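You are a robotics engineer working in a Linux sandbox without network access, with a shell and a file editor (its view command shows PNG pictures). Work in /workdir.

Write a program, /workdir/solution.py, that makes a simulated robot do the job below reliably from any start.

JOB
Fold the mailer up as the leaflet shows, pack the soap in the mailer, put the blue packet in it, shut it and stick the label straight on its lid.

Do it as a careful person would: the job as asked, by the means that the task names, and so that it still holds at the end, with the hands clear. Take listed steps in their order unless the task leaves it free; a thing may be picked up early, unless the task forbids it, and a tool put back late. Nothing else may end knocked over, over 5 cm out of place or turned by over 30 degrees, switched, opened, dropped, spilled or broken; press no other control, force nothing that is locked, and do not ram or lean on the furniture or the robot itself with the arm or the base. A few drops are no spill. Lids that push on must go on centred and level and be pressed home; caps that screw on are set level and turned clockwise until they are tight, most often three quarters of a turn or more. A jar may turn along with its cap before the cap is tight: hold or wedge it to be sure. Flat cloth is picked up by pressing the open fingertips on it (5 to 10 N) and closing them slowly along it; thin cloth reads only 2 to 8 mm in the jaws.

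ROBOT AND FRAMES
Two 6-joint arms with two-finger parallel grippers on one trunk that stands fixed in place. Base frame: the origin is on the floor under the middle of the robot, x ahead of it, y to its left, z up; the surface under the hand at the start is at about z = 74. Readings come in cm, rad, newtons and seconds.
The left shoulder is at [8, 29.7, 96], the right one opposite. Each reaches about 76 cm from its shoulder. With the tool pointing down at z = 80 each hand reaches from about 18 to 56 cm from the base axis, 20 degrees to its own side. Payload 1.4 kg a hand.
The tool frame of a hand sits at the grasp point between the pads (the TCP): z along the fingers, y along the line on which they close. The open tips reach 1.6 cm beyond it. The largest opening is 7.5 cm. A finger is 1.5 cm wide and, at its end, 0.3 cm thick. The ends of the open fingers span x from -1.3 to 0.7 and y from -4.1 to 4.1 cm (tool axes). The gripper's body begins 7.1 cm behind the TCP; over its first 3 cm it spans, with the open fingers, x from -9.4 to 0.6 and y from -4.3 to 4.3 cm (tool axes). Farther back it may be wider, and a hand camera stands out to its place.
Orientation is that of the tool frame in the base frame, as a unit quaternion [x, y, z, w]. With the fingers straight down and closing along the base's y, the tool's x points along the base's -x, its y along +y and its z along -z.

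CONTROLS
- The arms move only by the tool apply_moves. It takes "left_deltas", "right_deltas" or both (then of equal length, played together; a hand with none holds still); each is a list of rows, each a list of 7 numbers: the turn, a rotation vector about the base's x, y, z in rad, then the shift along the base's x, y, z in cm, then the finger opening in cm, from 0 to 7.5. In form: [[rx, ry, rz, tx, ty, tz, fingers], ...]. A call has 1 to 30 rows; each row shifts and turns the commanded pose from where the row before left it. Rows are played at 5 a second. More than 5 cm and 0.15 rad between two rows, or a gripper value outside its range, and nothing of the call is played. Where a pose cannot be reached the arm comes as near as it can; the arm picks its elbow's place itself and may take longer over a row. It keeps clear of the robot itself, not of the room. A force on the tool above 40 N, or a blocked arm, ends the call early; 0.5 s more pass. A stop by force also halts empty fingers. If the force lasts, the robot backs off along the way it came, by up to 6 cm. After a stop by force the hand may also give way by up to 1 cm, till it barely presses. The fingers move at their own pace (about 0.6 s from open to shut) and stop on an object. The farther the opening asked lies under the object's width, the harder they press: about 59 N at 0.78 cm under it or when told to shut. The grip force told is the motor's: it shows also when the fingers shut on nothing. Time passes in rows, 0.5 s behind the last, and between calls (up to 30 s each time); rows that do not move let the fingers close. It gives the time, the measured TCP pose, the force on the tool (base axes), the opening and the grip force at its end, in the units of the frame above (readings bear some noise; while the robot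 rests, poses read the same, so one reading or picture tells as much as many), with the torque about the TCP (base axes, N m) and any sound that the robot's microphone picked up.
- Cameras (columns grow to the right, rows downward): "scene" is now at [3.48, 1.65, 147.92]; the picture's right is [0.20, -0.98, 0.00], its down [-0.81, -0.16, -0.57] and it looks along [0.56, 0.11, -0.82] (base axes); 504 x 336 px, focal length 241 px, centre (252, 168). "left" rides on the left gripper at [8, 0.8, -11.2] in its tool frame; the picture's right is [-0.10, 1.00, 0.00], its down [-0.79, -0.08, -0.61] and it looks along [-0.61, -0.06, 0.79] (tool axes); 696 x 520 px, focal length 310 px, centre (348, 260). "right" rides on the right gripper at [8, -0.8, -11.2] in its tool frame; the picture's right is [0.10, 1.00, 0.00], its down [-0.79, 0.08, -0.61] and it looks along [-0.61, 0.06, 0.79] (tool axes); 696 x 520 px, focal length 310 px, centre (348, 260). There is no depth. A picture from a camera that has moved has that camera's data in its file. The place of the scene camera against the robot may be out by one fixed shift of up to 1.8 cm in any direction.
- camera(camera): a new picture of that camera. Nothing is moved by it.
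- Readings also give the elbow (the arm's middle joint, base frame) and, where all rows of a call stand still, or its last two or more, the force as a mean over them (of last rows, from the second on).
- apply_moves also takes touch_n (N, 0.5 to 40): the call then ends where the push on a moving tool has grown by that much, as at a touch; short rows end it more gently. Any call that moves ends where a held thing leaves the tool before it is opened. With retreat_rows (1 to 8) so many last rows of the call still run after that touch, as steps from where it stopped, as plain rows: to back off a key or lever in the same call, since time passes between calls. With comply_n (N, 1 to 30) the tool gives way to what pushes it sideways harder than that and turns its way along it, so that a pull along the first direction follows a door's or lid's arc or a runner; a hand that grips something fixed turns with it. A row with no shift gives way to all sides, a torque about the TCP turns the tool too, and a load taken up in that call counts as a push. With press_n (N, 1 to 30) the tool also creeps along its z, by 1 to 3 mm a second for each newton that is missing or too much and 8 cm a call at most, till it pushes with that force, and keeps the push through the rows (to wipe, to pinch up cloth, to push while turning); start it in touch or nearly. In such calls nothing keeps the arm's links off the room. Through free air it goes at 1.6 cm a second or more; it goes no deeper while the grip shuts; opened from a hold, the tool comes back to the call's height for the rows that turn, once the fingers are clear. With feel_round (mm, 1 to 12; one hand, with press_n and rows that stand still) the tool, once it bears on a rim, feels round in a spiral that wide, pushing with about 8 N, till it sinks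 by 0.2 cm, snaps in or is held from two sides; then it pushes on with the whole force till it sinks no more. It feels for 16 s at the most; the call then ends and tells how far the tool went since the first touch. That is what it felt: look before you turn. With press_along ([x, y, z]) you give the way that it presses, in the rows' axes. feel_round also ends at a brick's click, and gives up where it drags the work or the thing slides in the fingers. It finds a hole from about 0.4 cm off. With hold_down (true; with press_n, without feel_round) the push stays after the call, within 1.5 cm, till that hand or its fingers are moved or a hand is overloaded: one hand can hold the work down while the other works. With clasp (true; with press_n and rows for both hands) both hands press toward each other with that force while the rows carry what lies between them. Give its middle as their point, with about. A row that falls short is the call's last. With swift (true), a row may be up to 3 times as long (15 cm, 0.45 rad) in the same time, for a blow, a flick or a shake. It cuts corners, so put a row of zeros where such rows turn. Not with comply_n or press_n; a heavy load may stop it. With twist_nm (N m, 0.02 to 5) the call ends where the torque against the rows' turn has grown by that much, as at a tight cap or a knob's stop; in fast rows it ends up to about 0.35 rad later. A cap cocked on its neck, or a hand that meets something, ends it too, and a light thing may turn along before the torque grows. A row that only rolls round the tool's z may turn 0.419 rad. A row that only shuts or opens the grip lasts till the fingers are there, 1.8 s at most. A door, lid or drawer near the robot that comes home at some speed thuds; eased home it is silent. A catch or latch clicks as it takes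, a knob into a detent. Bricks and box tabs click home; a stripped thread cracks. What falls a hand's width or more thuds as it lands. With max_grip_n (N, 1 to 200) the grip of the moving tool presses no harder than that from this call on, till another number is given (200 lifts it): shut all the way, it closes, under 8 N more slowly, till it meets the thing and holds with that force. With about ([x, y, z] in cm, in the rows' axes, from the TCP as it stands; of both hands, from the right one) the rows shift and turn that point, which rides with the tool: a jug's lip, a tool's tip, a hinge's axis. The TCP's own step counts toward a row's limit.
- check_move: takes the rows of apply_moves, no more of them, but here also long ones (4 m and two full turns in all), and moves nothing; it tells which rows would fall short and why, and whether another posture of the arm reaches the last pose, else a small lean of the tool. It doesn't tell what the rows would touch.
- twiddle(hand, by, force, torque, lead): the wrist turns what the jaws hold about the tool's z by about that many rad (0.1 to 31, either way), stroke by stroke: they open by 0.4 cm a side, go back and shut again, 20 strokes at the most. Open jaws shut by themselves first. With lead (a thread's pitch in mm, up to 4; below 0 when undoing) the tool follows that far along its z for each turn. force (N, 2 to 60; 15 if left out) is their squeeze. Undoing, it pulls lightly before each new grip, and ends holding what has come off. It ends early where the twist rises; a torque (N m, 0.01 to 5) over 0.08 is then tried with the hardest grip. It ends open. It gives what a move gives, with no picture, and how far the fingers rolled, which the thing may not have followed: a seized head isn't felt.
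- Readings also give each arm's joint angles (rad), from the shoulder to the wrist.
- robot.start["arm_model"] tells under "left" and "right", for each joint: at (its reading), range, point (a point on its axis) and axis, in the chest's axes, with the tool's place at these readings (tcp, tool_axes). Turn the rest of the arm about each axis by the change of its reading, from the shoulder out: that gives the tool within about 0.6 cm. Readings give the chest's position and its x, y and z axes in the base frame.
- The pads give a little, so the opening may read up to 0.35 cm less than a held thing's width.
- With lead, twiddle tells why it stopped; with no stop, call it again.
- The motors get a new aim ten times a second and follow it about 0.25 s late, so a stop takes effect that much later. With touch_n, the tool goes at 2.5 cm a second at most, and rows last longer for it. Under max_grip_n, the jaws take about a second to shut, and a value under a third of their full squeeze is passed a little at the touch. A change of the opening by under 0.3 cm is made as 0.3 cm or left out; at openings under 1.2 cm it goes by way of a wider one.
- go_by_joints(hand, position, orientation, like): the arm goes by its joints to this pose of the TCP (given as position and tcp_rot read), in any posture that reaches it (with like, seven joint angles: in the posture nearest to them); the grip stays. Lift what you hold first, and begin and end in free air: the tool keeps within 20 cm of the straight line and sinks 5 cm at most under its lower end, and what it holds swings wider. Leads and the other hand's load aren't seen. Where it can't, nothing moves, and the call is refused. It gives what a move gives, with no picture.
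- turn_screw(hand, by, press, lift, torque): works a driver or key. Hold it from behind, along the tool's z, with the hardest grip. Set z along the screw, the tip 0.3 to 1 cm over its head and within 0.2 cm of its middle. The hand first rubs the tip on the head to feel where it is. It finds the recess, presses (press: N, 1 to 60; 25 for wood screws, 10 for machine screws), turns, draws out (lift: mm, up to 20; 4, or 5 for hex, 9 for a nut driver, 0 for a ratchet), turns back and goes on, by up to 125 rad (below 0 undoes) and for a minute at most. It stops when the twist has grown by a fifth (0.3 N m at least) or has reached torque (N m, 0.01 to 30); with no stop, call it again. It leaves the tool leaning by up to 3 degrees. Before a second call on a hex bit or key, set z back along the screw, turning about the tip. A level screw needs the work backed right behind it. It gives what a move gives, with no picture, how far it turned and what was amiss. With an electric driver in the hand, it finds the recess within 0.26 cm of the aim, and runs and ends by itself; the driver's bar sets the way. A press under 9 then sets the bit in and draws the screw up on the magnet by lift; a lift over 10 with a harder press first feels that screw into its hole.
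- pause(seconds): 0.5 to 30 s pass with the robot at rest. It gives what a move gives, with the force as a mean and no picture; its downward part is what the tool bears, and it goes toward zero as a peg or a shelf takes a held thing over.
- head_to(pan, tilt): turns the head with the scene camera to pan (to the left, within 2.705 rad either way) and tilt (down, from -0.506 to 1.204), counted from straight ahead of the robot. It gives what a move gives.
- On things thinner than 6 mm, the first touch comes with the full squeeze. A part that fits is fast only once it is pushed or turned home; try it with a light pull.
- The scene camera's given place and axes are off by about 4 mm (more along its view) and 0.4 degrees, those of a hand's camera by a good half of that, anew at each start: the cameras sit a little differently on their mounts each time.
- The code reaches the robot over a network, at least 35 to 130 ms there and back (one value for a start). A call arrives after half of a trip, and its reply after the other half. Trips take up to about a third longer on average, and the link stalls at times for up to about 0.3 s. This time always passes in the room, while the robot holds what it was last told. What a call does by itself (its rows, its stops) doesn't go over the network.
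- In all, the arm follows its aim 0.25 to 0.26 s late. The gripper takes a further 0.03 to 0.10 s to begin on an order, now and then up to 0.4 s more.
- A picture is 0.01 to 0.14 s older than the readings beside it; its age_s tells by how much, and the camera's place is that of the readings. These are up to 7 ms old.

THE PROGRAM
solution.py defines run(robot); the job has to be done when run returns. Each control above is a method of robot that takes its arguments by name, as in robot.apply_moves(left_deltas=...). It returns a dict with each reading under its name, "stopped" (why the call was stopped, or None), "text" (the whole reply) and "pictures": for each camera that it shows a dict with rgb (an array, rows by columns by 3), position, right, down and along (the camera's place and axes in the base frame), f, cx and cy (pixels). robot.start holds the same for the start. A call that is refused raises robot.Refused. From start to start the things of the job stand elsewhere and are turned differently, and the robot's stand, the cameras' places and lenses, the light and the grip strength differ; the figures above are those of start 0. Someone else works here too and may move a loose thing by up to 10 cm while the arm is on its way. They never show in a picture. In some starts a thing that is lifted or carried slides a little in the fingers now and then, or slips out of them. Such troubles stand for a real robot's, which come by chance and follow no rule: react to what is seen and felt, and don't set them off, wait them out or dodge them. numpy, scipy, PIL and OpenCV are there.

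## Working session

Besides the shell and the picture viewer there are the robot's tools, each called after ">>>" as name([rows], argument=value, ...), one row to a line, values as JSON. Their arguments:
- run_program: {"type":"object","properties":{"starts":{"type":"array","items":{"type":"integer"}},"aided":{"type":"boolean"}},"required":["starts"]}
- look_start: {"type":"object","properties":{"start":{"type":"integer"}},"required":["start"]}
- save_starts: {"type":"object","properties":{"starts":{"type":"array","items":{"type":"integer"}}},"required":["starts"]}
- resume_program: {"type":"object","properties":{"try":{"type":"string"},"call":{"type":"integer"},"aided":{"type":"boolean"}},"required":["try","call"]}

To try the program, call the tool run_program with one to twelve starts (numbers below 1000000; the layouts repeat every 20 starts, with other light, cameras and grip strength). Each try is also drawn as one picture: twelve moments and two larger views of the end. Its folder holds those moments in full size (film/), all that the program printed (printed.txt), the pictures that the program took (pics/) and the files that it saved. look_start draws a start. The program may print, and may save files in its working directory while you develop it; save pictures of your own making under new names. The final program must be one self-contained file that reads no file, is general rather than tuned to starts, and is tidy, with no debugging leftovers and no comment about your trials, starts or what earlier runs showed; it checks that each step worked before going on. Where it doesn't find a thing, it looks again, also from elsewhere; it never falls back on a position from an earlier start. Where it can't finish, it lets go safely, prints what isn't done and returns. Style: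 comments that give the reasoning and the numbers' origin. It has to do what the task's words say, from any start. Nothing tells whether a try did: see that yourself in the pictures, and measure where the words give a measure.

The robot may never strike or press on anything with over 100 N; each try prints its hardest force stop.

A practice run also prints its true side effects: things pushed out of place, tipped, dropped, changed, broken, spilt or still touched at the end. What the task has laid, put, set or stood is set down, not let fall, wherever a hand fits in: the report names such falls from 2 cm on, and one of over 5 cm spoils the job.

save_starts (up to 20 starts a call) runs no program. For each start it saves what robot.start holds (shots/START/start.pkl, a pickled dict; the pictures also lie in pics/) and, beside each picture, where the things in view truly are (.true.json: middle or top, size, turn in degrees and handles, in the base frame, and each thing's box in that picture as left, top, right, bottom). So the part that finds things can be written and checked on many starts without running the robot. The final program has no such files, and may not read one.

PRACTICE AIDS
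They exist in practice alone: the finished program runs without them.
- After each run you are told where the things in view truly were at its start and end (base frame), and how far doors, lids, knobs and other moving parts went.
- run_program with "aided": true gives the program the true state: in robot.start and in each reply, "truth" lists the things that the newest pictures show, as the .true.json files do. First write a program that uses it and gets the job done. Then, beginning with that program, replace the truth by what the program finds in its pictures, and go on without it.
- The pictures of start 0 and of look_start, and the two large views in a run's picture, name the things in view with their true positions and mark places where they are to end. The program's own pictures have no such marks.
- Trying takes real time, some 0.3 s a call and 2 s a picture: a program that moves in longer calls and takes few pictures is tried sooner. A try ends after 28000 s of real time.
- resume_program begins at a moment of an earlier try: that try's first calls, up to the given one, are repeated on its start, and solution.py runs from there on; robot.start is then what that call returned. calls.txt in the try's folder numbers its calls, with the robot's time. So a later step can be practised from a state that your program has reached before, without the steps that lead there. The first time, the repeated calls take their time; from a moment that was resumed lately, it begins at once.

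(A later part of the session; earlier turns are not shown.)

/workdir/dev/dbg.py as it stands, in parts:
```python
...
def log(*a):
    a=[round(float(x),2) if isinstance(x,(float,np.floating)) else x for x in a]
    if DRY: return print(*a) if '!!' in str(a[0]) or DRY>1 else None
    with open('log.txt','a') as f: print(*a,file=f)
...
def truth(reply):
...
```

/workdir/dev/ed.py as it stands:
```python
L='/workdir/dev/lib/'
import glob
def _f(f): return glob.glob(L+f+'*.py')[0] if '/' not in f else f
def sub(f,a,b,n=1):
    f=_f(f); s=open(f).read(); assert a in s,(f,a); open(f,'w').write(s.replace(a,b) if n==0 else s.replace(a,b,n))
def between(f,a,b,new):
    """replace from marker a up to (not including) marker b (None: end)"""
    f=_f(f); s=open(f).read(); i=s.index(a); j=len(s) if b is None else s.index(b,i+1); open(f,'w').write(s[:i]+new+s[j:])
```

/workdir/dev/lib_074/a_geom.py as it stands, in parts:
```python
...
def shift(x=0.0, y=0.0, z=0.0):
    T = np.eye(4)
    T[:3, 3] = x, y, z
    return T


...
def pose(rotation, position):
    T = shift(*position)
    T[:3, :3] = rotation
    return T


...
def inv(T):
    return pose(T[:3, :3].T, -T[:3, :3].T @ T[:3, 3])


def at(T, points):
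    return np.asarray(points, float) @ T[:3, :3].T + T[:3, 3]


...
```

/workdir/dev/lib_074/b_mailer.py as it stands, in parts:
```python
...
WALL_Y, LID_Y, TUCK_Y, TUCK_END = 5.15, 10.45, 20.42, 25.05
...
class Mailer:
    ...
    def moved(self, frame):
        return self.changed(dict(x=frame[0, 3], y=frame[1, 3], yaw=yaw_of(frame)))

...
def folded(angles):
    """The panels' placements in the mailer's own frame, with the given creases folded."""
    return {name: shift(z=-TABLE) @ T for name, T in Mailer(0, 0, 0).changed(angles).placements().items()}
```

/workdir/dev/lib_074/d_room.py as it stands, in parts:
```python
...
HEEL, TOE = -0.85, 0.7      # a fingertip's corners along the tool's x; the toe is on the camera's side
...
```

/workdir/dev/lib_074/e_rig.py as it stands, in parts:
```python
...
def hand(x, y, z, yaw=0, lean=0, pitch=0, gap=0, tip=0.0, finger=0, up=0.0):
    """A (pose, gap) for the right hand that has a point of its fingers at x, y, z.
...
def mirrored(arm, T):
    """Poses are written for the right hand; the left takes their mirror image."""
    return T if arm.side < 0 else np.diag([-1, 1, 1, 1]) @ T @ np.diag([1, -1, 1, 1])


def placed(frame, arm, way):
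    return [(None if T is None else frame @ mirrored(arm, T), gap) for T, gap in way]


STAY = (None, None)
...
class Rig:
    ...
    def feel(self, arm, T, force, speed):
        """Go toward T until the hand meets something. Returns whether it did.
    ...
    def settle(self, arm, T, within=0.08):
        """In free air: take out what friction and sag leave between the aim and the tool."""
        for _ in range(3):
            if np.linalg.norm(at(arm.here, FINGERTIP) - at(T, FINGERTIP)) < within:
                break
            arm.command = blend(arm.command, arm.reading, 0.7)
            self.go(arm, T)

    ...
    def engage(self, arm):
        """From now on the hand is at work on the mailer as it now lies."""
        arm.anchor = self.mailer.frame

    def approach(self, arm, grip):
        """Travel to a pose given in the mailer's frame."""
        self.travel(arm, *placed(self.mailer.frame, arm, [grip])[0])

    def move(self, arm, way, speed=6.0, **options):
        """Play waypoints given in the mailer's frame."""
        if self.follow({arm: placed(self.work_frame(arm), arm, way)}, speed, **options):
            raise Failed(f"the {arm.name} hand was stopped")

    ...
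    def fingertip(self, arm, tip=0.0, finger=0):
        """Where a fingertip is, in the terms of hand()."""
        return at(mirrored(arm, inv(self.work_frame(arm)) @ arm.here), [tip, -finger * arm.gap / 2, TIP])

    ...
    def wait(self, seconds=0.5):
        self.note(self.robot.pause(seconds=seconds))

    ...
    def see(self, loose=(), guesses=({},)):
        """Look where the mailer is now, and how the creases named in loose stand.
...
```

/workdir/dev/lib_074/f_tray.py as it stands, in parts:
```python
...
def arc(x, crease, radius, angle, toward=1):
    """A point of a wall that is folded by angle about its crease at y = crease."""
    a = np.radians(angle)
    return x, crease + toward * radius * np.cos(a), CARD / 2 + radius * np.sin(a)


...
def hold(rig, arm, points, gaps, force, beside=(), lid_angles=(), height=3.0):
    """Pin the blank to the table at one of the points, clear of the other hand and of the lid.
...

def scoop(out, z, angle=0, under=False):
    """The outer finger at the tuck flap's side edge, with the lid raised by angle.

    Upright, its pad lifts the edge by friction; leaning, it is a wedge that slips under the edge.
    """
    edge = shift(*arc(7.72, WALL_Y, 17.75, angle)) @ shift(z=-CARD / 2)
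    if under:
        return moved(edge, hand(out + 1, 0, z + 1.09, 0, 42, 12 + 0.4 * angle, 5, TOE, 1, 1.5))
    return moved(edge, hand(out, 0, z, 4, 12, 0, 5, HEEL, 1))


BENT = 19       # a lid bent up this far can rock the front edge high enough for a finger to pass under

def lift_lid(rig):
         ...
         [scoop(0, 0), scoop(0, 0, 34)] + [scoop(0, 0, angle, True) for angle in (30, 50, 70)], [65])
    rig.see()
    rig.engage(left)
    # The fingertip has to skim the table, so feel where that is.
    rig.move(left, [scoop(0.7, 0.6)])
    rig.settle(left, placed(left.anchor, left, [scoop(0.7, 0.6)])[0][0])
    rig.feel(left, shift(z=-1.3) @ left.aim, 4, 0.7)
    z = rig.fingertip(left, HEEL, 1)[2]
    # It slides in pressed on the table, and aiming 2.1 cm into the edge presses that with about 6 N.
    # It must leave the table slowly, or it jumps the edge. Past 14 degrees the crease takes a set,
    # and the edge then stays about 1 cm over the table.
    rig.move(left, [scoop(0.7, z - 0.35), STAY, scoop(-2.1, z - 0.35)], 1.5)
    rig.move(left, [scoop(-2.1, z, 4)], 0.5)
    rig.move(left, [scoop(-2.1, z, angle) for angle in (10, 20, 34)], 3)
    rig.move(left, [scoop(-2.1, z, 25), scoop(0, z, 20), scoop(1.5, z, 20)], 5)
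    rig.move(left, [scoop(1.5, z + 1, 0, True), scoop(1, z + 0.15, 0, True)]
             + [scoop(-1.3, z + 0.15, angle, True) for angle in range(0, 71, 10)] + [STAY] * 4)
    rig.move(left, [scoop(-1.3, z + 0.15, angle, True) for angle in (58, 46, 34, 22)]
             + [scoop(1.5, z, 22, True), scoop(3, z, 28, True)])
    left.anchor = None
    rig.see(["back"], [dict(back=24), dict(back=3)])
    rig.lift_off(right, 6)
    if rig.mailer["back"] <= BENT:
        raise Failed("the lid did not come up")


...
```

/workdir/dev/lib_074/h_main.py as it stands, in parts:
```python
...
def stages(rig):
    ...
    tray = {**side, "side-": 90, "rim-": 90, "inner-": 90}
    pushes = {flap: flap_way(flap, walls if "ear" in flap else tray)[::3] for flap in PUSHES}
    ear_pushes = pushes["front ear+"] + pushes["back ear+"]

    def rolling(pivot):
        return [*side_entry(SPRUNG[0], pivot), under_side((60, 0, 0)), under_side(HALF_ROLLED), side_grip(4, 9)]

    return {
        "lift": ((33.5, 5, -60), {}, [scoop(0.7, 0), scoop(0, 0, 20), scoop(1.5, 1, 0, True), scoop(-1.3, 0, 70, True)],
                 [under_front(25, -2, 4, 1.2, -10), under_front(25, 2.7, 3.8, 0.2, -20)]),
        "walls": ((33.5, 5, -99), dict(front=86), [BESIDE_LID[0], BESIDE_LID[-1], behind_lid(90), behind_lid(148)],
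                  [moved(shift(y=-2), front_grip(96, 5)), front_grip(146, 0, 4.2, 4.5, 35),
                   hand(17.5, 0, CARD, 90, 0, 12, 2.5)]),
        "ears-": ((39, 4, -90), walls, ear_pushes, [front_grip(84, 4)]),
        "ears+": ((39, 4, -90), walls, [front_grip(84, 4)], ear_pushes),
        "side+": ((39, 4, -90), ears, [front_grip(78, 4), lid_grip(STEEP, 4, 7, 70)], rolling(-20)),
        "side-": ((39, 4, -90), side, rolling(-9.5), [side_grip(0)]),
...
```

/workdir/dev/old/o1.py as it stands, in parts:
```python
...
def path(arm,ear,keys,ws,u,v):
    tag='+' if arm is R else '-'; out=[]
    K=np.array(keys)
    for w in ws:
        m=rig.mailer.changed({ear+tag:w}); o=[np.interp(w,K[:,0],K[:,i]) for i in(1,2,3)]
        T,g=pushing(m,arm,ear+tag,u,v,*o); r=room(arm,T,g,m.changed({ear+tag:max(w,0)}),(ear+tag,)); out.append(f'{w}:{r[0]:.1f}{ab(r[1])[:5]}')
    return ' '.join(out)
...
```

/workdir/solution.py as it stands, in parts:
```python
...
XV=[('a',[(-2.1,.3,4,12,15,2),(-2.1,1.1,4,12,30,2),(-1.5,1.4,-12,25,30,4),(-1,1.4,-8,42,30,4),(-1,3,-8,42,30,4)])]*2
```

```bash
cd /workdir; cat > dev/x3.py <<'EOF'
def xlift(rig):
    left,right=rig.arms
    rig.see(); 
    rig.approach(left, scoop(0.7, 3)); rig.engage(left)
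    hold(rig, right, [(3, 0.5), (5, 0)], [7], 30,[scoop(0, 0), scoop(0, 0, 34)] + [scoop(0, 0, angle, True) for angle in (30, 50, 70)], [65])
    global rep
    rep=lambda *a:None
    for name,seq in XV:
        rig.see(); rig.engage(left)
        def sc(out,z,yaw=4,lean=12,pitch=0): return hand(7.72+out, 22.9, z, yaw, lean, pitch, 5, HEEL, 1)
        def st():
            t=truth(rig.reply); P=folded({k:t.get(k,0) for k in('back','lid','tuck')})['tuck']; h,tip=(rig.fingertip(left,c,1)-[7.72,22.9,z] for c in(HEEL,TOE))
            a=mirrored(left,inv(left.anchor)@left.here)[:3,1]; F=at(pose(left.anchor[:3,:3].T,(0,0,0)),left.force)
            return f"\n   edge {at(P,[7,22.9,0])[2]:.2f} heel {h[0]:.2f},{h[1]:.1f},{h[2]:.2f} toe {tip[0]:.2f},{tip[2]:.2f} lean {np.degrees(np.arcsin(a[2])):.0f} yaw {np.degrees(np.arctan(a[1]/a[0])):.0f} F{F[0]:.0f},{F[2]:.0f} m{t.get('yaw',0):.1f}"
        rig.move(left, [sc(0.7, 0.6)]); rig.settle(left, placed(left.anchor, left, [sc(0.7, 0.6)])[0][0])
        rig.feel(left, shift(z=-1.3) @ left.aim, 4, 0.7); z = rig.fingertip(left, HEEL, 1)[2]; o=[]
        rig.move(left, [sc(0.7, z-.35),STAY,sc(-2.1, z-.35)],1.5); o+=[st()]
        for out,h,yaw,lean,pitch,speed in seq:
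            rig.move(left,[sc(out,z+h,yaw,lean,pitch)],speed); o+=[st()]
        rig.wait(6); o+=[st()]
        log('X',name,f'z={z:.2f}',*o)
        rig.move(left,[sc(2.5,z+h,yaw,lean,pitch),sc(1.5,1)],5)
STEPS=STEPS[:2]+(('x',xlift),)
EOF
dev/rs 74:84:2b 74:81:2b "$(cat dev/x3.py)" "XV=[('a',[(-2.1,.3,4,12,15,2),(-2.1,1.1,4,12,30,2),(-1.5,1.4,-12,25,30,4),(-1,1.4,-8,42,30,4),(-1,3,-8,42,30,4)])]*2"
```

```text
074_start84 86
074_start81 126
```

>>> resume_program(try="074_start84", call=86, aided=true)

```text
start 84: the program ran to its end; ended at 249 s after 36 calls; force stops 0; side effects: pk box is still touched; picture: runs/075_start84/film.png
truly, at the start (base frame, cm): mailer middle [41.8, 13.7, 74.1], turned -76.0 degrees; soap middle [52.6, 47.2, 74.9], turned 104.0 degrees; mailer inside top [42.2, 13.8, 74.3], turned -76.0 degrees; blue packet middle [52.7, 35.8, 74.8], turned -166.0 degrees; label middle [41.8, -21.0, 81.5], turned -69.0 degrees; mailer right front ear middle [37.0, 1.0, 74.1], turned to -0.0 degrees (shut 90.0, open 0.0); mailer front wall middle [34.2, 11.9, 74.1], turned to 0.0 degrees (shut 90.0, open 0.0); mailer left inner wall middle [37.6, 31.1, 74.1], turned to -0.0 degrees (shut 90.0, open 0.0); mailer left front ear middle [31.7, 22.8, 74.1], turned to -0.0 degrees (shut 90.0, open 0.0); mailer left wall top middle [38.3, 28.3, 74.1], turned to -0.0 degrees (shut 90.0, open 0.0); mailer left outer wall middle [39.0, 25.4, 74.1], turned to -0.0 degrees (shut 90.0, open 0.0); mailer right outer wall middle [44.6, 2.1, 74.1], turned to -0.0 degrees (shut 90.0, open 0.0); mailer right wall top middle [45.3, -0.8, 74.1], turned to -0.0 degrees (shut 90.0, open 0.0); mailer right inner wall middle [46.0, -3.7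, 74.1], turned to 0.0 degrees (shut 90.0, open 0.0); mailer left back ear middle [46.6, 26.4, 74.1], turned to 0.0 degrees (shut 90.0, open 0.0); mailer right back ear middle [51.9, 4.6, 74.1], turned to 0.0 degrees (shut 90.0, open 0.0)
truly, at the end (base frame, cm): mailer middle [34.9, 8.8, 74.1], turned -68.0 degrees; soap middle [52.6, 47.2, 74.9], turned 104.0 degrees; mailer inside top [35.3, 9.0, 74.3], turned -68.0 degrees; blue packet middle [52.7, 35.8, 74.8], turned -166.0 degrees; label middle [41.8, -21.0, 81.5], turned -69.0 degrees; mailer right outer wall middle [39.3, -2.3, 74.1], turned to 0.0 degrees (shut 90.0, open 0.0); mailer left lid wing middle [45.6, 24.0, 74.2], turned to 0.0 degrees (shut 90.0, open 0.0); mailer tuck flap middle [56.0, 17.2, 74.2], turned to 0.4 degrees (shut 90.0, open 0.0); mailer back wall middle [42.2, 11.7, 74.2], turned to 0.1 degrees (shut 90.0, open 0.0); mailer right back ear middle [46.2, 1.2, 74.2], turned to 0.0 degrees (shut 90.0, open 0.0); mailer right wall top middle [40.4, -5.1, 74.2], turned to 0.1 degrees (shut 90.0, open 0.0); mailer front wall middle [27.7, 6.0, 74.2], turned to 0.0 degrees (shut 90.0, open 0.0); mailer right front ear middle [31.9, -4.4, 74.2], turned to 0.0 degrees (shut 90.0, open 0.0); mailer lid middle [49.3, 14.5, 74.2], turned to -0.1 degrees (shut 90.0, open 0.0); mailer right inner wall middle [41.5, -7.8, 74.2], turned to -0.0 degrees (shut 90.0, open 0.0); mailer left back ear middle [37.9, 22.1, 74.2], turned to 0.0 degrees (shut 90.0, open 0.0)
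truly, parts that move: mailer right front ear turns from 90 (shut) to 0 (open) degrees: -0 at the start, -0 to -0 on the way, 0 at the end; mailer front wall turns from 90 (shut) to 0 (open) degrees: 0 at the start, 0 to 0 on the way, 0 at the end; mailer left inner wall turns from 90 (shut) to 0 (open) degrees: -0 at the start, -0 to -0 on the way, 0 at the end; mailer left front ear turns from 90 (shut) to 0 (open) degrees: -0 at the start, -0 to -0 on the way, 0 at the end; mailer left wall top turns from 90 (shut) to 0 (open) degrees: -0 at the start, -0 to -0 on the way, 0 at the end; mailer left outer wall turns from 90 (shut) to 0 (open) degrees: -0 at the start, -0 to -0 on the way, 0 at the end; mailer right outer wall turns from 90 (shut) to 0 (open) degrees: -0 at the start, -0 to -0 on the way, 0 at the end; mailer right wall top turns from 90 (shut) to 0 (open) degrees: -0 at the start, -0 to 0.1 on the way, 0.1 at the end
```

```bash
cd /workdir; dev/lg 84 2 150 | grep -vE 'TEXT stopped|SEE'
```

```text
STEP 2 x call 86 t=169 real=0
180 hold:10 go R e0.1,0.0,0.4 |
181 hold:11 press R e0.0,-0.0,-0.5 F-2,-1,9 |
183 hold:11 press R e0.0,-0.0,-0.6 F-1,-1,17 |
185 hold:11 press R e-0.1,-0.1,-0.9 F-4,-4,28 |
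X a z=0.35
   edge 0.00 heel -0.28,-0.3,-0.14 toe -0.16,-0.13 lean 8 yaw 4 F-6,5 m-67.4
   edge 0.30 heel -0.30,-0.3,0.27 toe -0.25,-0.11 lean 8 yaw 4 F-5,6 m-67.4
   edge 0.47 heel -0.35,-0.4,0.70 toe -0.37,-0.04 lean 8 yaw 3 F-4,1 m-67.5
   edge 0.51 heel 0.13,-0.5,0.79 toe -0.43,0.05 lean 21 yaw -13 F-4,3 m-67.6
   edge 0.60 heel 0.04,-0.3,0.67 toe -0.65,0.08 lean 39 yaw -9 F-4,3 m-68.0
   edge 2.25 heel 0.01,-0.4,2.17 toe -0.68,1.57 lean 39 yaw -9 F-3,-2 m-68.1
   edge 2.30 heel -0.01,-0.3,2.20 toe -0.70,1.60 lean 39 yaw -9 F-2,-1 m-68.1
X a z=0.31
   edge 0.03 heel -0.30,-0.2,-0.09 toe -0.18,-0.08 lean 9 yaw 4 F-6,5 m-68.1
   edge 0.32 heel -0.24,-0.3,0.30 toe -0.19,-0.08 lean 8 yaw 4 F-4,6 m-68.1
   edge 0.50 heel -0.25,-0.4,0.68 toe -0.28,-0.07 lean 8 yaw 3 F-5,6 m-68.1
   edge 0.56 heel 0.17,-0.4,0.78 toe -0.39,0.05 lean 21 yaw -12 F-5,3 m-68.1
   edge 0.68 heel 0.18,-0.3,0.74 toe -0.52,0.14 lean 39 yaw -9 F-3,0 m-68.3
   edge 2.06 heel 0.12,-0.3,2.01 toe -0.58,1.42 lean 39 yaw -9 F-2,-2 m-68.3
   edge 2.11 heel 0.11,-0.3,2.05 toe -0.59,1.46 lean 40 yaw -9 F-3,-1 m-68.4
DONE x=34.7 y=8.8 yaw=-67.2
END 249.4 real 121
```

```bash
cd /workdir; sed -n 1,48p dev/lib/b_mailer.py
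```

```text
# --------------------------------------------------------------------------- the mailer
# Mailer frame: origin on the table under the middle of the floor panel, x along its length,
# y toward the lid. The outlines were measured on a top view of the flat blank.

CARD = 0.3
WALL_Y, LID_Y, TUCK_Y, TUCK_END = 5.15, 10.45, 20.42, 25.05
EAR_X, SIDE_X, RIM_X, INNER_X, INNER_END, WING_X = 8.98, 9.33, 14.62, 15.31, 20.36, 8.18


def _panels():
    """name -> (parent, hinge frame whose x is the crease, outline on the flat blank)."""
    def both(half):
        return half + [(-x, y) for x, y in half[::-1]]

    def hinge(x, y, yaw):
        return shift(x, y, CARD / 2) @ rz(yaw)

    panels = {
        "floor": (None, None, both([(SIDE_X, -WALL_Y), (SIDE_X, WALL_Y)])),
        "front": ("floor", hinge(0, -WALL_Y, 180),
                  both([(0.5, -9.45), (1.05, -10.4), (EAR_X, -10.4), (EAR_X, -WALL_Y)])),
        "back": ("floor", hinge(0, WALL_Y, 0), both([(EAR_X, WALL_Y), (EAR_X, LID_Y)])),
        "lid": ("back", hinge(0, LID_Y, 0), both([(WING_X, LID_Y), (WING_X, TUCK_Y)])),
        "tuck": ("lid", hinge(0, TUCK_Y, 0),
                 both([(7.75, TUCK_Y), (7.7, 23.47), (7.05, 24.46), (6.09, TUCK_END)])),
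    }
    ear = [(EAR_X, 5.42), (13.4, 5.42), (13.7, 5.75), (13.7, 8.63), (11.2, 10.08), (EAR_X, 10.23)]
    wing = [(WING_X, 10.65), (9.56, 11.04), (11.06, 12.44), (12.57, 14.82), (12.57, 18.19),
            (WING_X, 19.74)]
    for s, tag in ((1, "+"), (-1, "-")):
        for name, parent, x, outline in (
                ("front ear", "front", EAR_X, [(x, -y) for x, y in ear[::-1]]),
                ("back ear", "back", EAR_X, ear),
                ("wing", "lid", WING_X, wing),
                ("side", "floor", SIDE_X, [(SIDE_X, -5.3), (RIM_X, -5.3), (RIM_X, 5.3), (SIDE_X, 5.3)]),
                ("rim", "side" + tag, RIM_X,
                 [(RIM_X, -4.9), (INNER_X, -4.87), (INNER_X, 4.87), (RIM_X, 4.9)]),
                ("inner", "rim" + tag, INNER_X,
                 [(INNER_X, -4.87), (INNER_END, -4.59), (INNER_END, 4.59), (INNER_X, 4.87)])):
            panels[name + tag] = (parent, hinge(s * x, 0, -90 * s),
                                  [(s * u, v) for u, v in outline][::s])
    return {name: (parent, frame, np.array(outline))
            for name, (parent, frame, outline) in panels.items()}


PANELS = _panels()
```

```bash
cd /workdir; cat > /tmp/e.py <<'EOF'
import sys; sys.path.insert(0,'/workdir/dev')
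from ed import *
between('f_','def scoop','BENT = 19','''def scoop(out, z, yaw=4, lean=12, pitch=0):
    """The heel of the outer fingertip, this far out from the flat tuck flap's side edge."""
    return hand(7.72 + out, 23.1, z, yaw, lean, pitch, 5, HEEL, 1)


# Aimed 2.1 cm into that edge, the heel presses it with about 6 N. The finger rocks over onto its toe,
# so that the heel takes the edge up 0.5 cm by friction; then the toe swings in underneath.
SCOOPING = [(-2.1, 0.3, 4, 12, 15), (-2.1, 1.1, 4, 12, 30), (-1.5, 1.4, -12, 25, 30), (-1, 1.4, -8, 42, 30)]


def under_tuck(angle, out=-0.8):
    """That finger as a wedge under the edge, with the whole lid raised by angle."""
    return hand(*arc(7.72 + out, WALL_Y, 16.3, angle), -8, 42, 30 + angle / 7, 5, TOE, 1, 1.5)


''')
between('f_','    hold(rig, right, [(3, 0.5), (5, 0)]','    rig.see()\n    rig.engage(left)\n    # The fingertip','''    raising = [under_tuck(angle) for angle in range(14, 75, 10)]
    hold(rig, right, [(3, 0.5), (5, 0)], [7], 30, [scoop(*row) for row in SCOOPING] + raising, [65])
''')
between('f_','    # It slides in pressed on the table','    left.anchor = None\n    rig.see(["back"], [dict(back=24)','''    rig.move(left, [scoop(0.7, z - 0.35), STAY, scoop(-2.1, z - 0.35)], 1.5)
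    rig.move(left, [moved(shift(z=z), scoop(*row)) for row in SCOOPING], 2.5)
    rig.move(left, raising + [STAY] * 4)
    rig.move(left, raising[:0:-1] + [under_tuck(24, 2.5), under_tuck(30, 4)])
''')
sub('h_','[scoop(0.7, 0), scoop(0, 0, 20), scoop(1.5, 1, 0, True), scoop(-1.3, 0, 70, True)]','[scoop(0.7, 0), scoop(*SCOOPING[1]), under_tuck(6), under_tuck(74)]')
EOF
python3 /tmp/e.py; dev/rs 74:84:2b 74:81:2b UNTIL=2 TRIES=1; python3 dev/vv.py 96:74 365 367 m s500
```

```text
074_start84 86
074_start81 126
```

>>> resume_program(try="074_start81", call=126, aided=true)

```text
start 81: the program ran to its end; ended at 319 s after 24 calls; force stops 0; side effects: none; picture: runs/076_start81/film.png
truly, at the start (base frame, cm): mailer middle [39.9, 10.6, 74.1], turned 81.0 degrees; soap middle [35.4, 48.7, 74.9], turned 86.0 degrees; mailer inside top [39.5, 10.7, 74.3], turned 81.0 degrees; blue packet middle [31.9, 33.8, 74.8], turned 36.0 degrees; label middle [34.0, -24.0, 81.5], turned -110.0 degrees; label feeder middle [38.3, -25.5, 77.7], turned -110.0 degrees; mailer right back ear middle [34.1, 22.9, 74.1], turned to 0.0 degrees (shut 90.0, open 0.0); mailer right inner wall middle [42.7, 28.3, 74.1], turned to 0.0 degrees (shut 90.0, open 0.0); mailer right wall top middle [42.2, 25.4, 74.1], turned to -0.0 degrees (shut 90.0, open 0.0); mailer right lid wing middle [26.1, 23.0, 74.1], turned to 0.0 degrees (shut 90.0, open 0.0); mailer right outer wall middle [41.7, 22.5, 74.1], turned to -0.0 degrees (shut 90.0, open 0.0); mailer right front ear middle [49.2, 20.5, 74.1], turned to -0.0 degrees (shut 90.0, open 0.0); mailer back wall middle [32.2, 11.8, 74.1], turned to -0.0 degrees (shut 90.0, open 0.0); mailer lid middle [24.6,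 13.0, 74.1], turned to -0.0 degrees (shut 90.0, open 0.0); mailer tuck flap middle [17.4, 14.2, 74.1], turned to -0.0 degrees (shut 90.0, open 0.0); mailer front wall middle [47.5, 9.4, 74.1], turned to 0.0 degrees (shut 90.0, open 0.0)
truly, at the end (base frame, cm): mailer middle [32.9, 6.6, 74.2], turned -63.0 degrees; soap middle [35.4, 48.7, 74.9], turned 86.0 degrees; mailer inside top [33.2, 6.8, 74.3], turned -63.0 degrees; blue packet middle [46.4, 41.1, 74.8], turned 44.0 degrees; label middle [34.0, -24.0, 81.5], turned -110.0 degrees; bottle cap middle [33.7, -65.5, 75.1], turned 90.0 degrees; folded red t-shirt middle [36.9, 70.5, 77.1], turned -89.0 degrees; folded red t-shirt middle [37.2, 70.9, 75.0], turned -91.0 degrees; refill bottle middle [42.7, -71.5, 80.9], turned 4.0 degrees; label feeder middle [38.3, -25.5, 77.7], turned -110.0 degrees; mailer left inner wall middle [24.6, 22.5, 74.2], turned to -0.0 degrees (shut 90.0, open 0.0); refill bottle middle [42.7, -80.0, 80.9], turned -90.0 degrees; mailer left wall top middle [26.0, 19.9, 74.2], turned to 0.1 degrees (shut 90.0, open 0.0); refill bottle middle [51.2, -71.5, 80.9], turned 51.0 degrees; mailer left back ear middle [34.5, 20.1, 74.2], turned to 0.0 degrees (shut 90.0, open 0.0); mailer left lid wing middle [42.0, 22.8, 74.2], turned to 0.3 degrees (shut 90.0, open 0.0)
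truly, parts that move: mailer right back ear turns from 90 (shut) to 0 (open) degrees: 0 at the start, 0 to 0.1 on the way, 0 at the end; mailer right inner wall turns from 90 (shut) to 0 (open) degrees: 0 at the start, 0 to 0 on the way, -0 at the end; mailer right wall top turns from 90 (shut) to 0 (open) degrees: -0 at the start, -0 to 0.1 on the way, 0 at the end; mailer right lid wing turns from 90 (shut) to 0 (open) degrees: 0 at the start, 0 to 0.4 on the way, 0.4 at the end; mailer right outer wall turns from 90 (shut) to 0 (open) degrees: -0 at the start, -0 to -0 on the way, 0 at the end; mailer right front ear turns from 90 (shut) to 0 (open) degrees: -0 at the start, -0 to -0 on the way, 0 at the end; mailer back wall turns from 90 (shut) to 0 (open) degrees: -0 at the start, -0 to 1.6 on the way, 0.3 at the end; mailer lid turns from 90 (shut) to 0 (open) degrees: -0 at the start, -1.4 to 1.1 on the way, -0.4 at the end
```

```bash
cd /workdir; dev/lg 81 2 130 | grep -vE 'TEXT stopped|SEE'
```

```text
STEP 2 folding the front wall call 126 t=260 real=0
272 hold:11 press R e-0.1,0.1,-0.4 F-2,-1,9 |
274 hold:11 press R e-0.1,0.1,-0.6 F-2,-3,19 |
276 hold:11 press R e-0.3,-0.0,-0.9 F-4,-5,29 |
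286 lift_lid:17 move L e-1.0,1.3,-0.0 F-3,5,7 |
297 lift_lid:18 move L e-0.6,0.5,-0.8 |
308 lift_lid:23 lift_off R e-0.2,0.3,-2.3 |
!! TROUBLE 2 the lid did not come up ['fold_front', 'lift_lid'] x=32.6 y=6.4 yaw=-61.0
318 let_go:21 rest R e0.1,-0.4,0.1 | yaw=-63
GAVE UP
```

View /workdir/v/a.png

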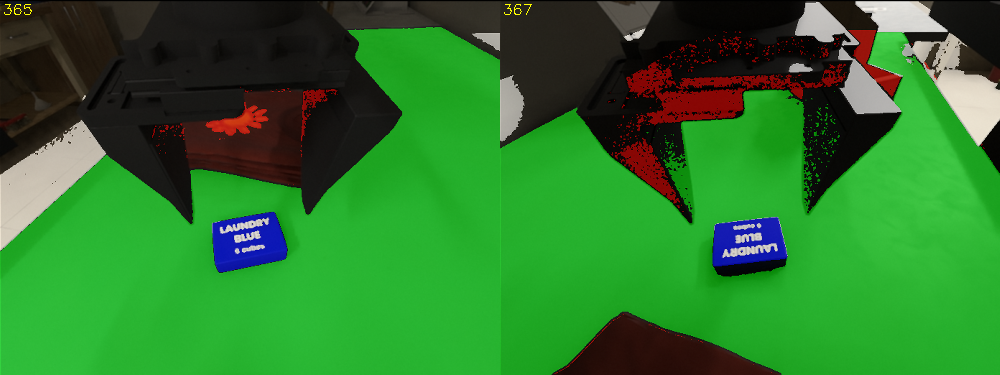

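```bash
cd /workdir && wc -l dev/lib/*.py && cat dev/mk.sh && cat dev/rs && cat dev/x3.py && grep -n "^def \|^class \|^[A-Z_]* = " dev/lib/f_tray.py
```

```text
   220 dev/lib/a_geom.py
    94 dev/lib/b_mailer.py
   273 dev/lib/c_vision.py
    80 dev/lib/d_room.py
   109 dev/lib/d_things.py
   484 dev/lib/e_rig.py
   582 dev/lib/f_tray.py
   394 dev/lib/g_pack.py
   186 dev/lib/h_main.py
  2422 total
#!/bin/bash
# mk.sh ["python lines appended"]
cd /workdir; cat dev/lib/*.py dev/dbg.py > solution.py; for l in "$@"; do echo "$l" >> solution.py; done; python3 -c "import solution"
#!/usr/bin/env python3
"""rs RUN:START:K ... ["py line" ...]: build for resuming; prints try and call"""
import sys,re,pickle,subprocess
fs=[];ls=[]
for a in sys.argv[1:]:
    if re.fullmatch(r'\d+:\d+:\w+',a):
        r,s,k=a.split(':'); f=f'/workdir/runs/{int(r):03d}_start{s}/keep_{k}.pkl'; fs.append(f); print(f'{int(r):03d}_start{s}',pickle.load(open(f,'rb'))['n'])
    else: ls.append(a)
subprocess.run(['/workdir/dev/mk.sh',f'RESUME={fs}',*ls])
def xlift(rig):
    left,right=rig.arms
    rig.see(); 
    rig.approach(left, scoop(0.7, 3)); rig.engage(left)
    hold(rig, right, [(3, 0.5), (5, 0)], [7], 30,[scoop(0, 0), scoop(0, 0, 34)] + [scoop(0, 0, angle, True) for angle in (30, 50, 70)], [65])
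    global rep
    rep=lambda *a:None
    for name,seq in XV:
        rig.see(); rig.engage(left)
        def sc(out,z,yaw=4,lean=12,pitch=0): return hand(7.72+out, 22.9, z, yaw, lean, pitch, 5, HEEL, 1)
        def st():
            t=truth(rig.reply); P=folded({k:t.get(k,0) for k in('back','lid','tuck')})['tuck']; h,tip=(rig.fingertip(left,c,1)-[7.72,22.9,z] for c in(HEEL,TOE))
            a=mirrored(left,inv(left.anchor)@left.here)[:3,1]; F=at(pose(left.anchor[:3,:3].T,(0,0,0)),left.force)
            return f"\n   edge {at(P,[7,22.9,0])[2]:.2f} heel {h[0]:.2f},{h[1]:.1f},{h[2]:.2f} toe {tip[0]:.2f},{tip[2]:.2f} lean {np.degrees(np.arcsin(a[2])):.0f} yaw {np.degrees(np.arctan(a[1]/a[0])):.0f} F{F[0]:.0f},{F[2]:.0f} m{t.get('yaw',0):.1f}"
        rig.move(left, [sc(0.7, 0.6)]); rig.settle(left, placed(left.anchor, left, [sc(0.7, 0.6)])[0][0])
        rig.feel(left, shift(z=-1.3) @ left.aim, 4, 0.7); z = rig.fingertip(left, HEEL, 1)[2]; o=[]
        rig.move(left, [sc(0.7, z-.35),STAY,sc(-2.1, z-.35)],1.5); o+=[st()]
        for out,h,yaw,lean,pitch,speed in seq:
            rig.move(left,[sc(out,z+h,yaw,lean,pitch)],speed); o+=[st()]
        rig.wait(6); o+=[st()]
        log('X',name,f'z={z:.2f}',*o)
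        rig.move(left,[sc(2.5,z+h,yaw,lean,pitch),sc(1.5,1)],5)
STEPS=STEPS[:2]+(('x',xlift),)
5:MIDDLE = np.array([0.0, 3.84, 0.0])     # of the smallest circle round the flat blank
6:WALLS = ("front", "back")
9:def arc(x, crease, radius, angle, toward=1):
15:def keyed(key, table):
21:def pressing(frame, points, gap=0.0):
31:def hold(rig, arm, points, gaps, force, beside=(), lid_angles=(), height=3.0):
46:def blank_way(rig, goal):
72:def blank_frame(row):
76:def slide_blank(rig, goal):
92:SMALL_PANELS = np.array([(end * x, y, 0) for end in (1, -1)
94:BETWEEN_WALLS = np.array([(x, 0, 0) for x in (-17.5, -12, -2, 2, 12, 17.5)])
97:def leading(way):
104:def drag(rig, rows):
134:def scoop(out, z, yaw=4, lean=12, pitch=0):
141:SCOOPING = [(-2.1, 0.3, 4, 12, 15), (-2.1, 1.1, 4, 12, 30), (-1.5, 1.4, -12, 25, 30), (-1, 1.4, -8, 42, 30)]
144:def under_tuck(angle, out=-0.8):
149:BENT = 19       # a lid bent up this far can rock the front edge high enough for a finger to pass under
152:def lift_lid(rig):
180:def under_front(rock, depth, gap, out, lean):
186:def front_grip(angle, gap=0, radius=2.6, x=5.0, pitch=30):
191:def see_walls(rig):
197:def fold_front(rig):
239:def behind_lid(angle, x=5.5):
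246:BESIDE_LID = [hand(x, 22, z, 0, 48, 15, 0, TOE) for x, z in ((11, 4), (9.5, 2), (5.5, 2))]
249:def fold_back(rig):
273:def take_front(rig, arm):
285:def hold_front(rig, arm, angle, site):
295:def leave_front(rig, arm, angle):
301:def fetch(rig, site):
308:def loose_creases(rig):
313:def pushing(panel, angles, point, attitude):
327:PUSHES = {
339:def flap_way(flap, angles):
348:def fold_flap(rig, arm, flap, loose):
370:def fold_ears(rig, arm):
380:def lid_grip(pitch, gap=0, out=0, back=90):
388:def take_lid(rig, pitch):
401:def leave_lid(rig, pitch):
409:LOCKED = (90, 81, 99)
410:SPRUNG = [(0, 0, 0), (25, 0, 0), (52, 0, 0), (52, 35, 10), (52, 55, 20), (52, 52, 64)]  # let go at any stage
411:HALF_ROLLED = (92, 60, 20)
412:TIPPED = 14                 # how far the mailer is tipped to get a finger under a flat side
416:ROLLING = [(0, 65, 3, 0, 17.9, 2.8), (60, 28, 9, 1, 18.2, 1.2), (90, 15, 13, 4.3, 18.5, 0.5),
421:def side_creases(angles, end="+"):
425:def under_side(angles, clear=0.0):
431:def tilt(angle, pivot):
436:def side_entry(angles, pivot):
442:def round_side(angle, gap):
447:def side_grip(gap, z=2.3):
452:def see_side(rig, arm, *likely):
458:def roll(rig, arm, angles, *stages):
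466:def raise_side(rig, arm, angles, holding, pivot):
499:def lock_side(rig, arm, angles):
528:def expect_locked(rig, arm):
533:def first_side(rig):
551:def hold_side(rig):
562:def second_side(rig):
576:def leave_side(rig, arm):
```

```bash
cd /workdir && cat dev/lib/a_geom.py dev/lib/b_mailer.py
```

```text
import re
from functools import cached_property
from itertools import product

import cv2
import numpy as np
from scipy.ndimage import map_coordinates
from scipy.optimize import least_squares
from scipy.sparse.csgraph import dijkstra
from scipy.spatial.distance import cdist
from scipy.spatial.transform import Rotation

TABLE = 74.0            # height of the table top; the calibration absorbs what it is off by
UP = np.array([0.0, 0.0, 1.0])


class Failed(Exception):
    """A step of the job could not be done."""


# --------------------------------------------------------------------------- geometry
# Poses are 4 x 4 matrices, lengths are in cm and angles in degrees (joints: rad).

def shift(x=0.0, y=0.0, z=0.0):
    T = np.eye(4)
    T[:3, 3] = x, y, z
    return T


def turn(axis, degrees):
    """A turn about coordinate axis 0, 1 or 2."""
    c, s = np.cos(np.radians(degrees)), np.sin(np.radians(degrees))
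    i, j = (axis + 1) % 3, (axis + 2) % 3
    T = np.eye(4)
    T[i, i], T[i, j], T[j, i], T[j, j] = c, -s, s, c
    return T


def rx(degrees):
    return turn(0, degrees)


def ry(degrees):
    return turn(1, degrees)


def rz(degrees):
    return turn(2, degrees)


def pose(rotation, position):
    T = shift(*position)
    T[:3, :3] = rotation
    return T


def twist(v):
    """The pose given by a shift and a rotation vector in degrees."""
    return pose(cv2.Rodrigues(np.radians(np.asarray(v[3:6], float)))[0], v[:3])


def inv(T):
    return pose(T[:3, :3].T, -T[:3, :3].T @ T[:3, 3])


def at(T, points):
    return np.asarray(points, float) @ T[:3, :3].T + T[:3, 3]


def step_between(A, B):
    """Shift and rotation vector (rad) from pose A to pose B, in the outer axes."""
    return B[:3, 3] - A[:3, 3], Rotation.from_matrix(B[:3, :3] @ A[:3, :3].T).as_rotvec()


def blend(A, B, t):
    d, w = step_between(A, B)
    return pose(cv2.Rodrigues(w * t)[0] @ A[:3, :3], A[:3, 3] + d * t)


def on_table(x, y, yaw):
    return shift(x, y, TABLE) @ rz(yaw)


def yaw_of(T):
    return np.degrees(np.arctan2(T[1, 0], T[0, 0]))


def wrap(degrees, period=360):
    return (degrees + period / 2) % period - period / 2


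def alike(A, B, distance, degrees):
    """Whether two poses on the table are within this distance and this turn of each other."""
    return np.linalg.norm(A[:2, 3] - B[:2, 3]) < distance and abs(yaw_of(inv(A) @ B)) < degrees


def as_balls(points):
    """Points as balls (x, y, z, radius) of no size."""
    return np.c_[points, np.zeros(len(points))]


def unit(v):
    v = np.asarray(v, float)
    return v / np.maximum(np.linalg.norm(v, axis=-1, keepdims=True), 1e-9)


DOWN = ry(180)          # fingers down, hand camera toward the robot
TIP = 1.6               # the fingertips' reach beyond the TCP
FINGERTIP = TIP * UP
NO_LOAD = np.zeros((0, 3))


# --------------------------------------------------------------------------- the arms

class Arm:
    """Kinematics of one arm, and the difference between its readings and the truth.

    The link lengths and joint ranges are those of robot.start["arm_model"].
    """

    UPPER, FORE, FORE_BEND, WRIST = 26.4, 25.224, 0.2402, 7.4
    HAND = np.array([4.4, 0.0, 16.63])
    LOW = np.array([-2.583, -1.536, 0.36, -1.536, 0.035, -2.059])    # elbow: short of straight
    HIGH = np.array([3.019, 2.059, 3.054, 1.536, 3.107, 2.059])
    # Likely size of each error: six joint zeros (degrees), the foot's place (cm), and the
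    # camera's shift (cm) and turn (degrees) on its mount.
    SPREAD = np.array([1.2, 0.4, 0.5, 3, 3, 3, 1.0, 1.0, 0.4, 0.3, 0.3, 0.5, 0.2, 0.2, 0.2])
    SAG = np.radians(0.4)   # the wrist gives about this much under a level hand's weight

    def __init__(self, name, start):
        self.name = name
        self.side = 1 if name == "left" else -1
        self.foot = np.array([6.0, 30.0 * self.side, 96.0])
        self.error = np.zeros(15)
        self.end = "-" if name == "left" else "+"       # the end of the mailer on its side
        self.anchor = None                      # while it is at work: the frame that it works in
        self.load = NO_LOAD                     # the corners of what it carries, in the tool's frame
        self.take_reading(start)
        self.command = self.reading.copy()      # the commanded pose, as the robot counts it
        self.gap_command = min(self.gap, 7.5)
        self.mount = inv(self.reading) @ camera_pose(start["pictures"][name])

    def take_reading(self, reply):
        rotation = Rotation.from_quat(reply[self.name + "_tcp_rot"]).as_matrix()
        self.reading = pose(rotation, reply[self.name + "_position"])
        self.force = np.array(reply[self.name + "_ft_force"], float)
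        self.gap = float(reply[self.name + "_finger_gap"])

    def frames(self, q):
        """Poses of the shoulder, elbow, the two wrist joints and the TCP."""
        d = np.degrees(q)
        bend = np.degrees(self.FORE_BEND)
        shoulder = shift(*self.foot) @ rz(-self.side * d[0]) @ shift(x=2.0)
        elbow = shoulder @ ry(d[1]) @ shift(z=self.UPPER)
        wrist = elbow @ ry(d[2] - bend) @ shift(z=self.FORE)
        knuckle = wrist @ ry(d[3] + bend) @ shift(z=self.WRIST)
        tcp = knuckle @ rx(self.side * (90 - d[4])) @ rz(-self.side * d[5]) @ shift(*self.HAND)
        return shoulder, elbow, wrist, knuckle, tcp

    def joints(self, T):
        """Inverse kinematics, elbow up. Beyond reach, the elbow angle falls out of range."""
        R = T[:3, :3]
        knuckle = T[:3, 3] - R @ self.HAND - self.foot
        yaw = np.arctan2(knuckle[1], knuckle[0])
        out = np.array([np.cos(yaw), np.sin(yaw), 0.0])
        pitch = (np.arctan2(R[:, 2] @ out, R[2, 2]) + 0.5) % (2 * np.pi) - 0.5
        swing = np.arcsin(np.clip(R[1, 2] * out[0] - R[0, 2] * out[1], -1, 1))
        axis = np.cos(pitch) * out - np.sin(pitch) * UP
        roll = np.arctan2(R[:, 1] @ axis, R[:, 0] @ axis)
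        r = knuckle @ out - 2.0 - self.WRIST * np.sin(pitch)
        h = knuckle[2] - self.WRIST * np.cos(pitch)
        c = (r * r + h * h - self.UPPER ** 2 - self.FORE ** 2) / (2 * self.UPPER * self.FORE)
        bend = np.arccos(np.clip(c, -1, 1)) - max(c - 1, 0)
        lift = np.arctan2(r, h) - np.arctan2(self.FORE * np.sin(bend),
                                             self.UPPER + self.FORE * np.cos(bend))
        elbow = bend + self.FORE_BEND
        return np.array([-self.side * yaw, lift, elbow, pitch - lift - elbow,
                         np.pi / 2 + self.side * swing, self.side * roll])

    def joint_errors(self, q, error):
        pitch = q[1] + q[2] + q[3]
        sag = [0, 0, 0, np.sin(pitch), -0.5 * np.cos(pitch) * np.cos(q[4]), 0]
        return np.radians(error[:6]) + self.SAG * np.array(sag)

    def to_true(self, reading, error=None):
        error = self.error if error is None else error
        q = self.joints(reading)
        return shift(*error[6:9]) @ self.frames(q + self.joint_errors(q, error))[-1]

    def motor_joints(self, T):
        """The joint readings at which the tool truly has pose T."""
        q = self.joints(shift(*-self.error[6:9]) @ T)
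        return q - self.joint_errors(q, self.error)

    def to_reading(self, T):
        return self.frames(self.motor_joints(T))[-1]

    def camera_at(self, reading, error=None):
        error = self.error if error is None else error
        return self.to_true(reading, error) @ self.mount @ twist(error[9:])

    def slack(self, T):
        """How far (rad) the tightest joint is from its end with the tool at T."""
        q = self.motor_joints(T)
        return min((q - self.LOW).min(), (self.HIGH - q).min())

    @property
    def here(self):
        return self.to_true(self.reading)

    @property
    def aim(self):
        return self.to_true(self.command)


def camera_pose(picture):
    return pose(np.array([picture["right"], picture["down"], picture["along"]]).T,
                picture["position"])


# --------------------------------------------------------------------------- the mailer
# Mailer frame: origin on the table under the middle of the floor panel, x along its length,
# y toward the lid. The outlines were measured on a top view of the flat blank.

CARD = 0.3
WALL_Y, LID_Y, TUCK_Y, TUCK_END = 5.15, 10.45, 20.42, 25.05
EAR_X, SIDE_X, RIM_X, INNER_X, INNER_END, WING_X = 8.98, 9.33, 14.62, 15.31, 20.36, 8.18


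def _panels():
    """name -> (parent, hinge frame whose x is the crease, outline on the flat blank)."""
    def both(half):
        return half + [(-x, y) for x, y in half[::-1]]

    def hinge(x, y, yaw):
        return shift(x, y, CARD / 2) @ rz(yaw)

    panels = {
        "floor": (None, None, both([(SIDE_X, -WALL_Y), (SIDE_X, WALL_Y)])),
        "front": ("floor", hinge(0, -WALL_Y, 180),
                  both([(0.5, -9.45), (1.05, -10.4), (EAR_X, -10.4), (EAR_X, -WALL_Y)])),
        "back": ("floor", hinge(0, WALL_Y, 0), both([(EAR_X, WALL_Y), (EAR_X, LID_Y)])),
        "lid": ("back", hinge(0, LID_Y, 0), both([(WING_X, LID_Y), (WING_X, TUCK_Y)])),
        "tuck": ("lid", hinge(0, TUCK_Y, 0),
                 both([(7.75, TUCK_Y), (7.7, 23.47), (7.05, 24.46), (6.09, TUCK_END)])),
    }
    ear = [(EAR_X, 5.42), (13.4, 5.42), (13.7, 5.75), (13.7, 8.63), (11.2, 10.08), (EAR_X, 10.23)]
    wing = [(WING_X, 10.65), (9.56, 11.04), (11.06, 12.44), (12.57, 14.82), (12.57, 18.19),
            (WING_X, 19.74)]
    for s, tag in ((1, "+"), (-1, "-")):
        for name, parent, x, outline in (
                ("front ear", "front", EAR_X, [(x, -y) for x, y in ear[::-1]]),
                ("back ear", "back", EAR_X, ear),
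                ("wing", "lid", WING_X, wing),
                ("side", "floor", SIDE_X, [(SIDE_X, -5.3), (RIM_X, -5.3), (RIM_X, 5.3), (SIDE_X, 5.3)]),
                ("rim", "side" + tag, RIM_X,
                 [(RIM_X, -4.9), (INNER_X, -4.87), (INNER_X, 4.87), (RIM_X, 4.9)]),
                ("inner", "rim" + tag, INNER_X,
                 [(INNER_X, -4.87), (INNER_END, -4.59), (INNER_END, 4.59), (INNER_X, 4.87)])):
            panels[name + tag] = (parent, hinge(s * x, 0, -90 * s),
                                  [(s * u, v) for u, v in outline][::s])
    return {name: (parent, frame, np.array(outline))
            for name, (parent, frame, outline) in panels.items()}


PANELS = _panels()


class Mailer:
    """Where the mailer lies, how far each crease is folded, and how far it is rocked back."""

    def __init__(self, x, y, yaw):
        self.state = dict.fromkeys(PANELS, 0.0)
        self.state.update(x=x, y=y, yaw=yaw, rock=0.0)

    def __getitem__(self, key):
        return self.state[key]

    def changed(self, changes):
        other = Mailer(0, 0, 0)
        other.state = {**self.state, **changes}
        return other

    def moved(self, frame):
        return self.changed(dict(x=frame[0, 3], y=frame[1, 3], yaw=yaw_of(frame)))

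    @property
    def frame(self):
        return on_table(self["x"], self["y"], self["yaw"])

    def placements(self):
        """For each panel, the pose that takes flat-blank coordinates to the room."""
        placed = {}
        for name, (parent, hinge, _) in PANELS.items():
            if parent is None:
                placed[name] = self.frame @ shift(y=WALL_Y) @ rx(-max(self["rock"], 0)) @ shift(y=-WALL_Y)
            elif self[name]:
                placed[name] = placed[parent] @ hinge @ rx(self[name]) @ inv(hinge)
            else:
                placed[name] = placed[parent]
        return placed

    def balls(self):
        """Points along all its edges."""
        points = np.vstack([at(T, np.vstack([EDGE_SAMPLES[name][0][::4], facing(PANELS[name][2], T, T)]))
                            for name, T in self.placements().items()])
        return as_balls(points)


def folded(angles):
    """The panels' placements in the mailer's own frame, with the given creases folded."""
    return {name: shift(z=-TABLE) @ T for name, T in Mailer(0, 0, 0).changed(angles).placements().items()}
```

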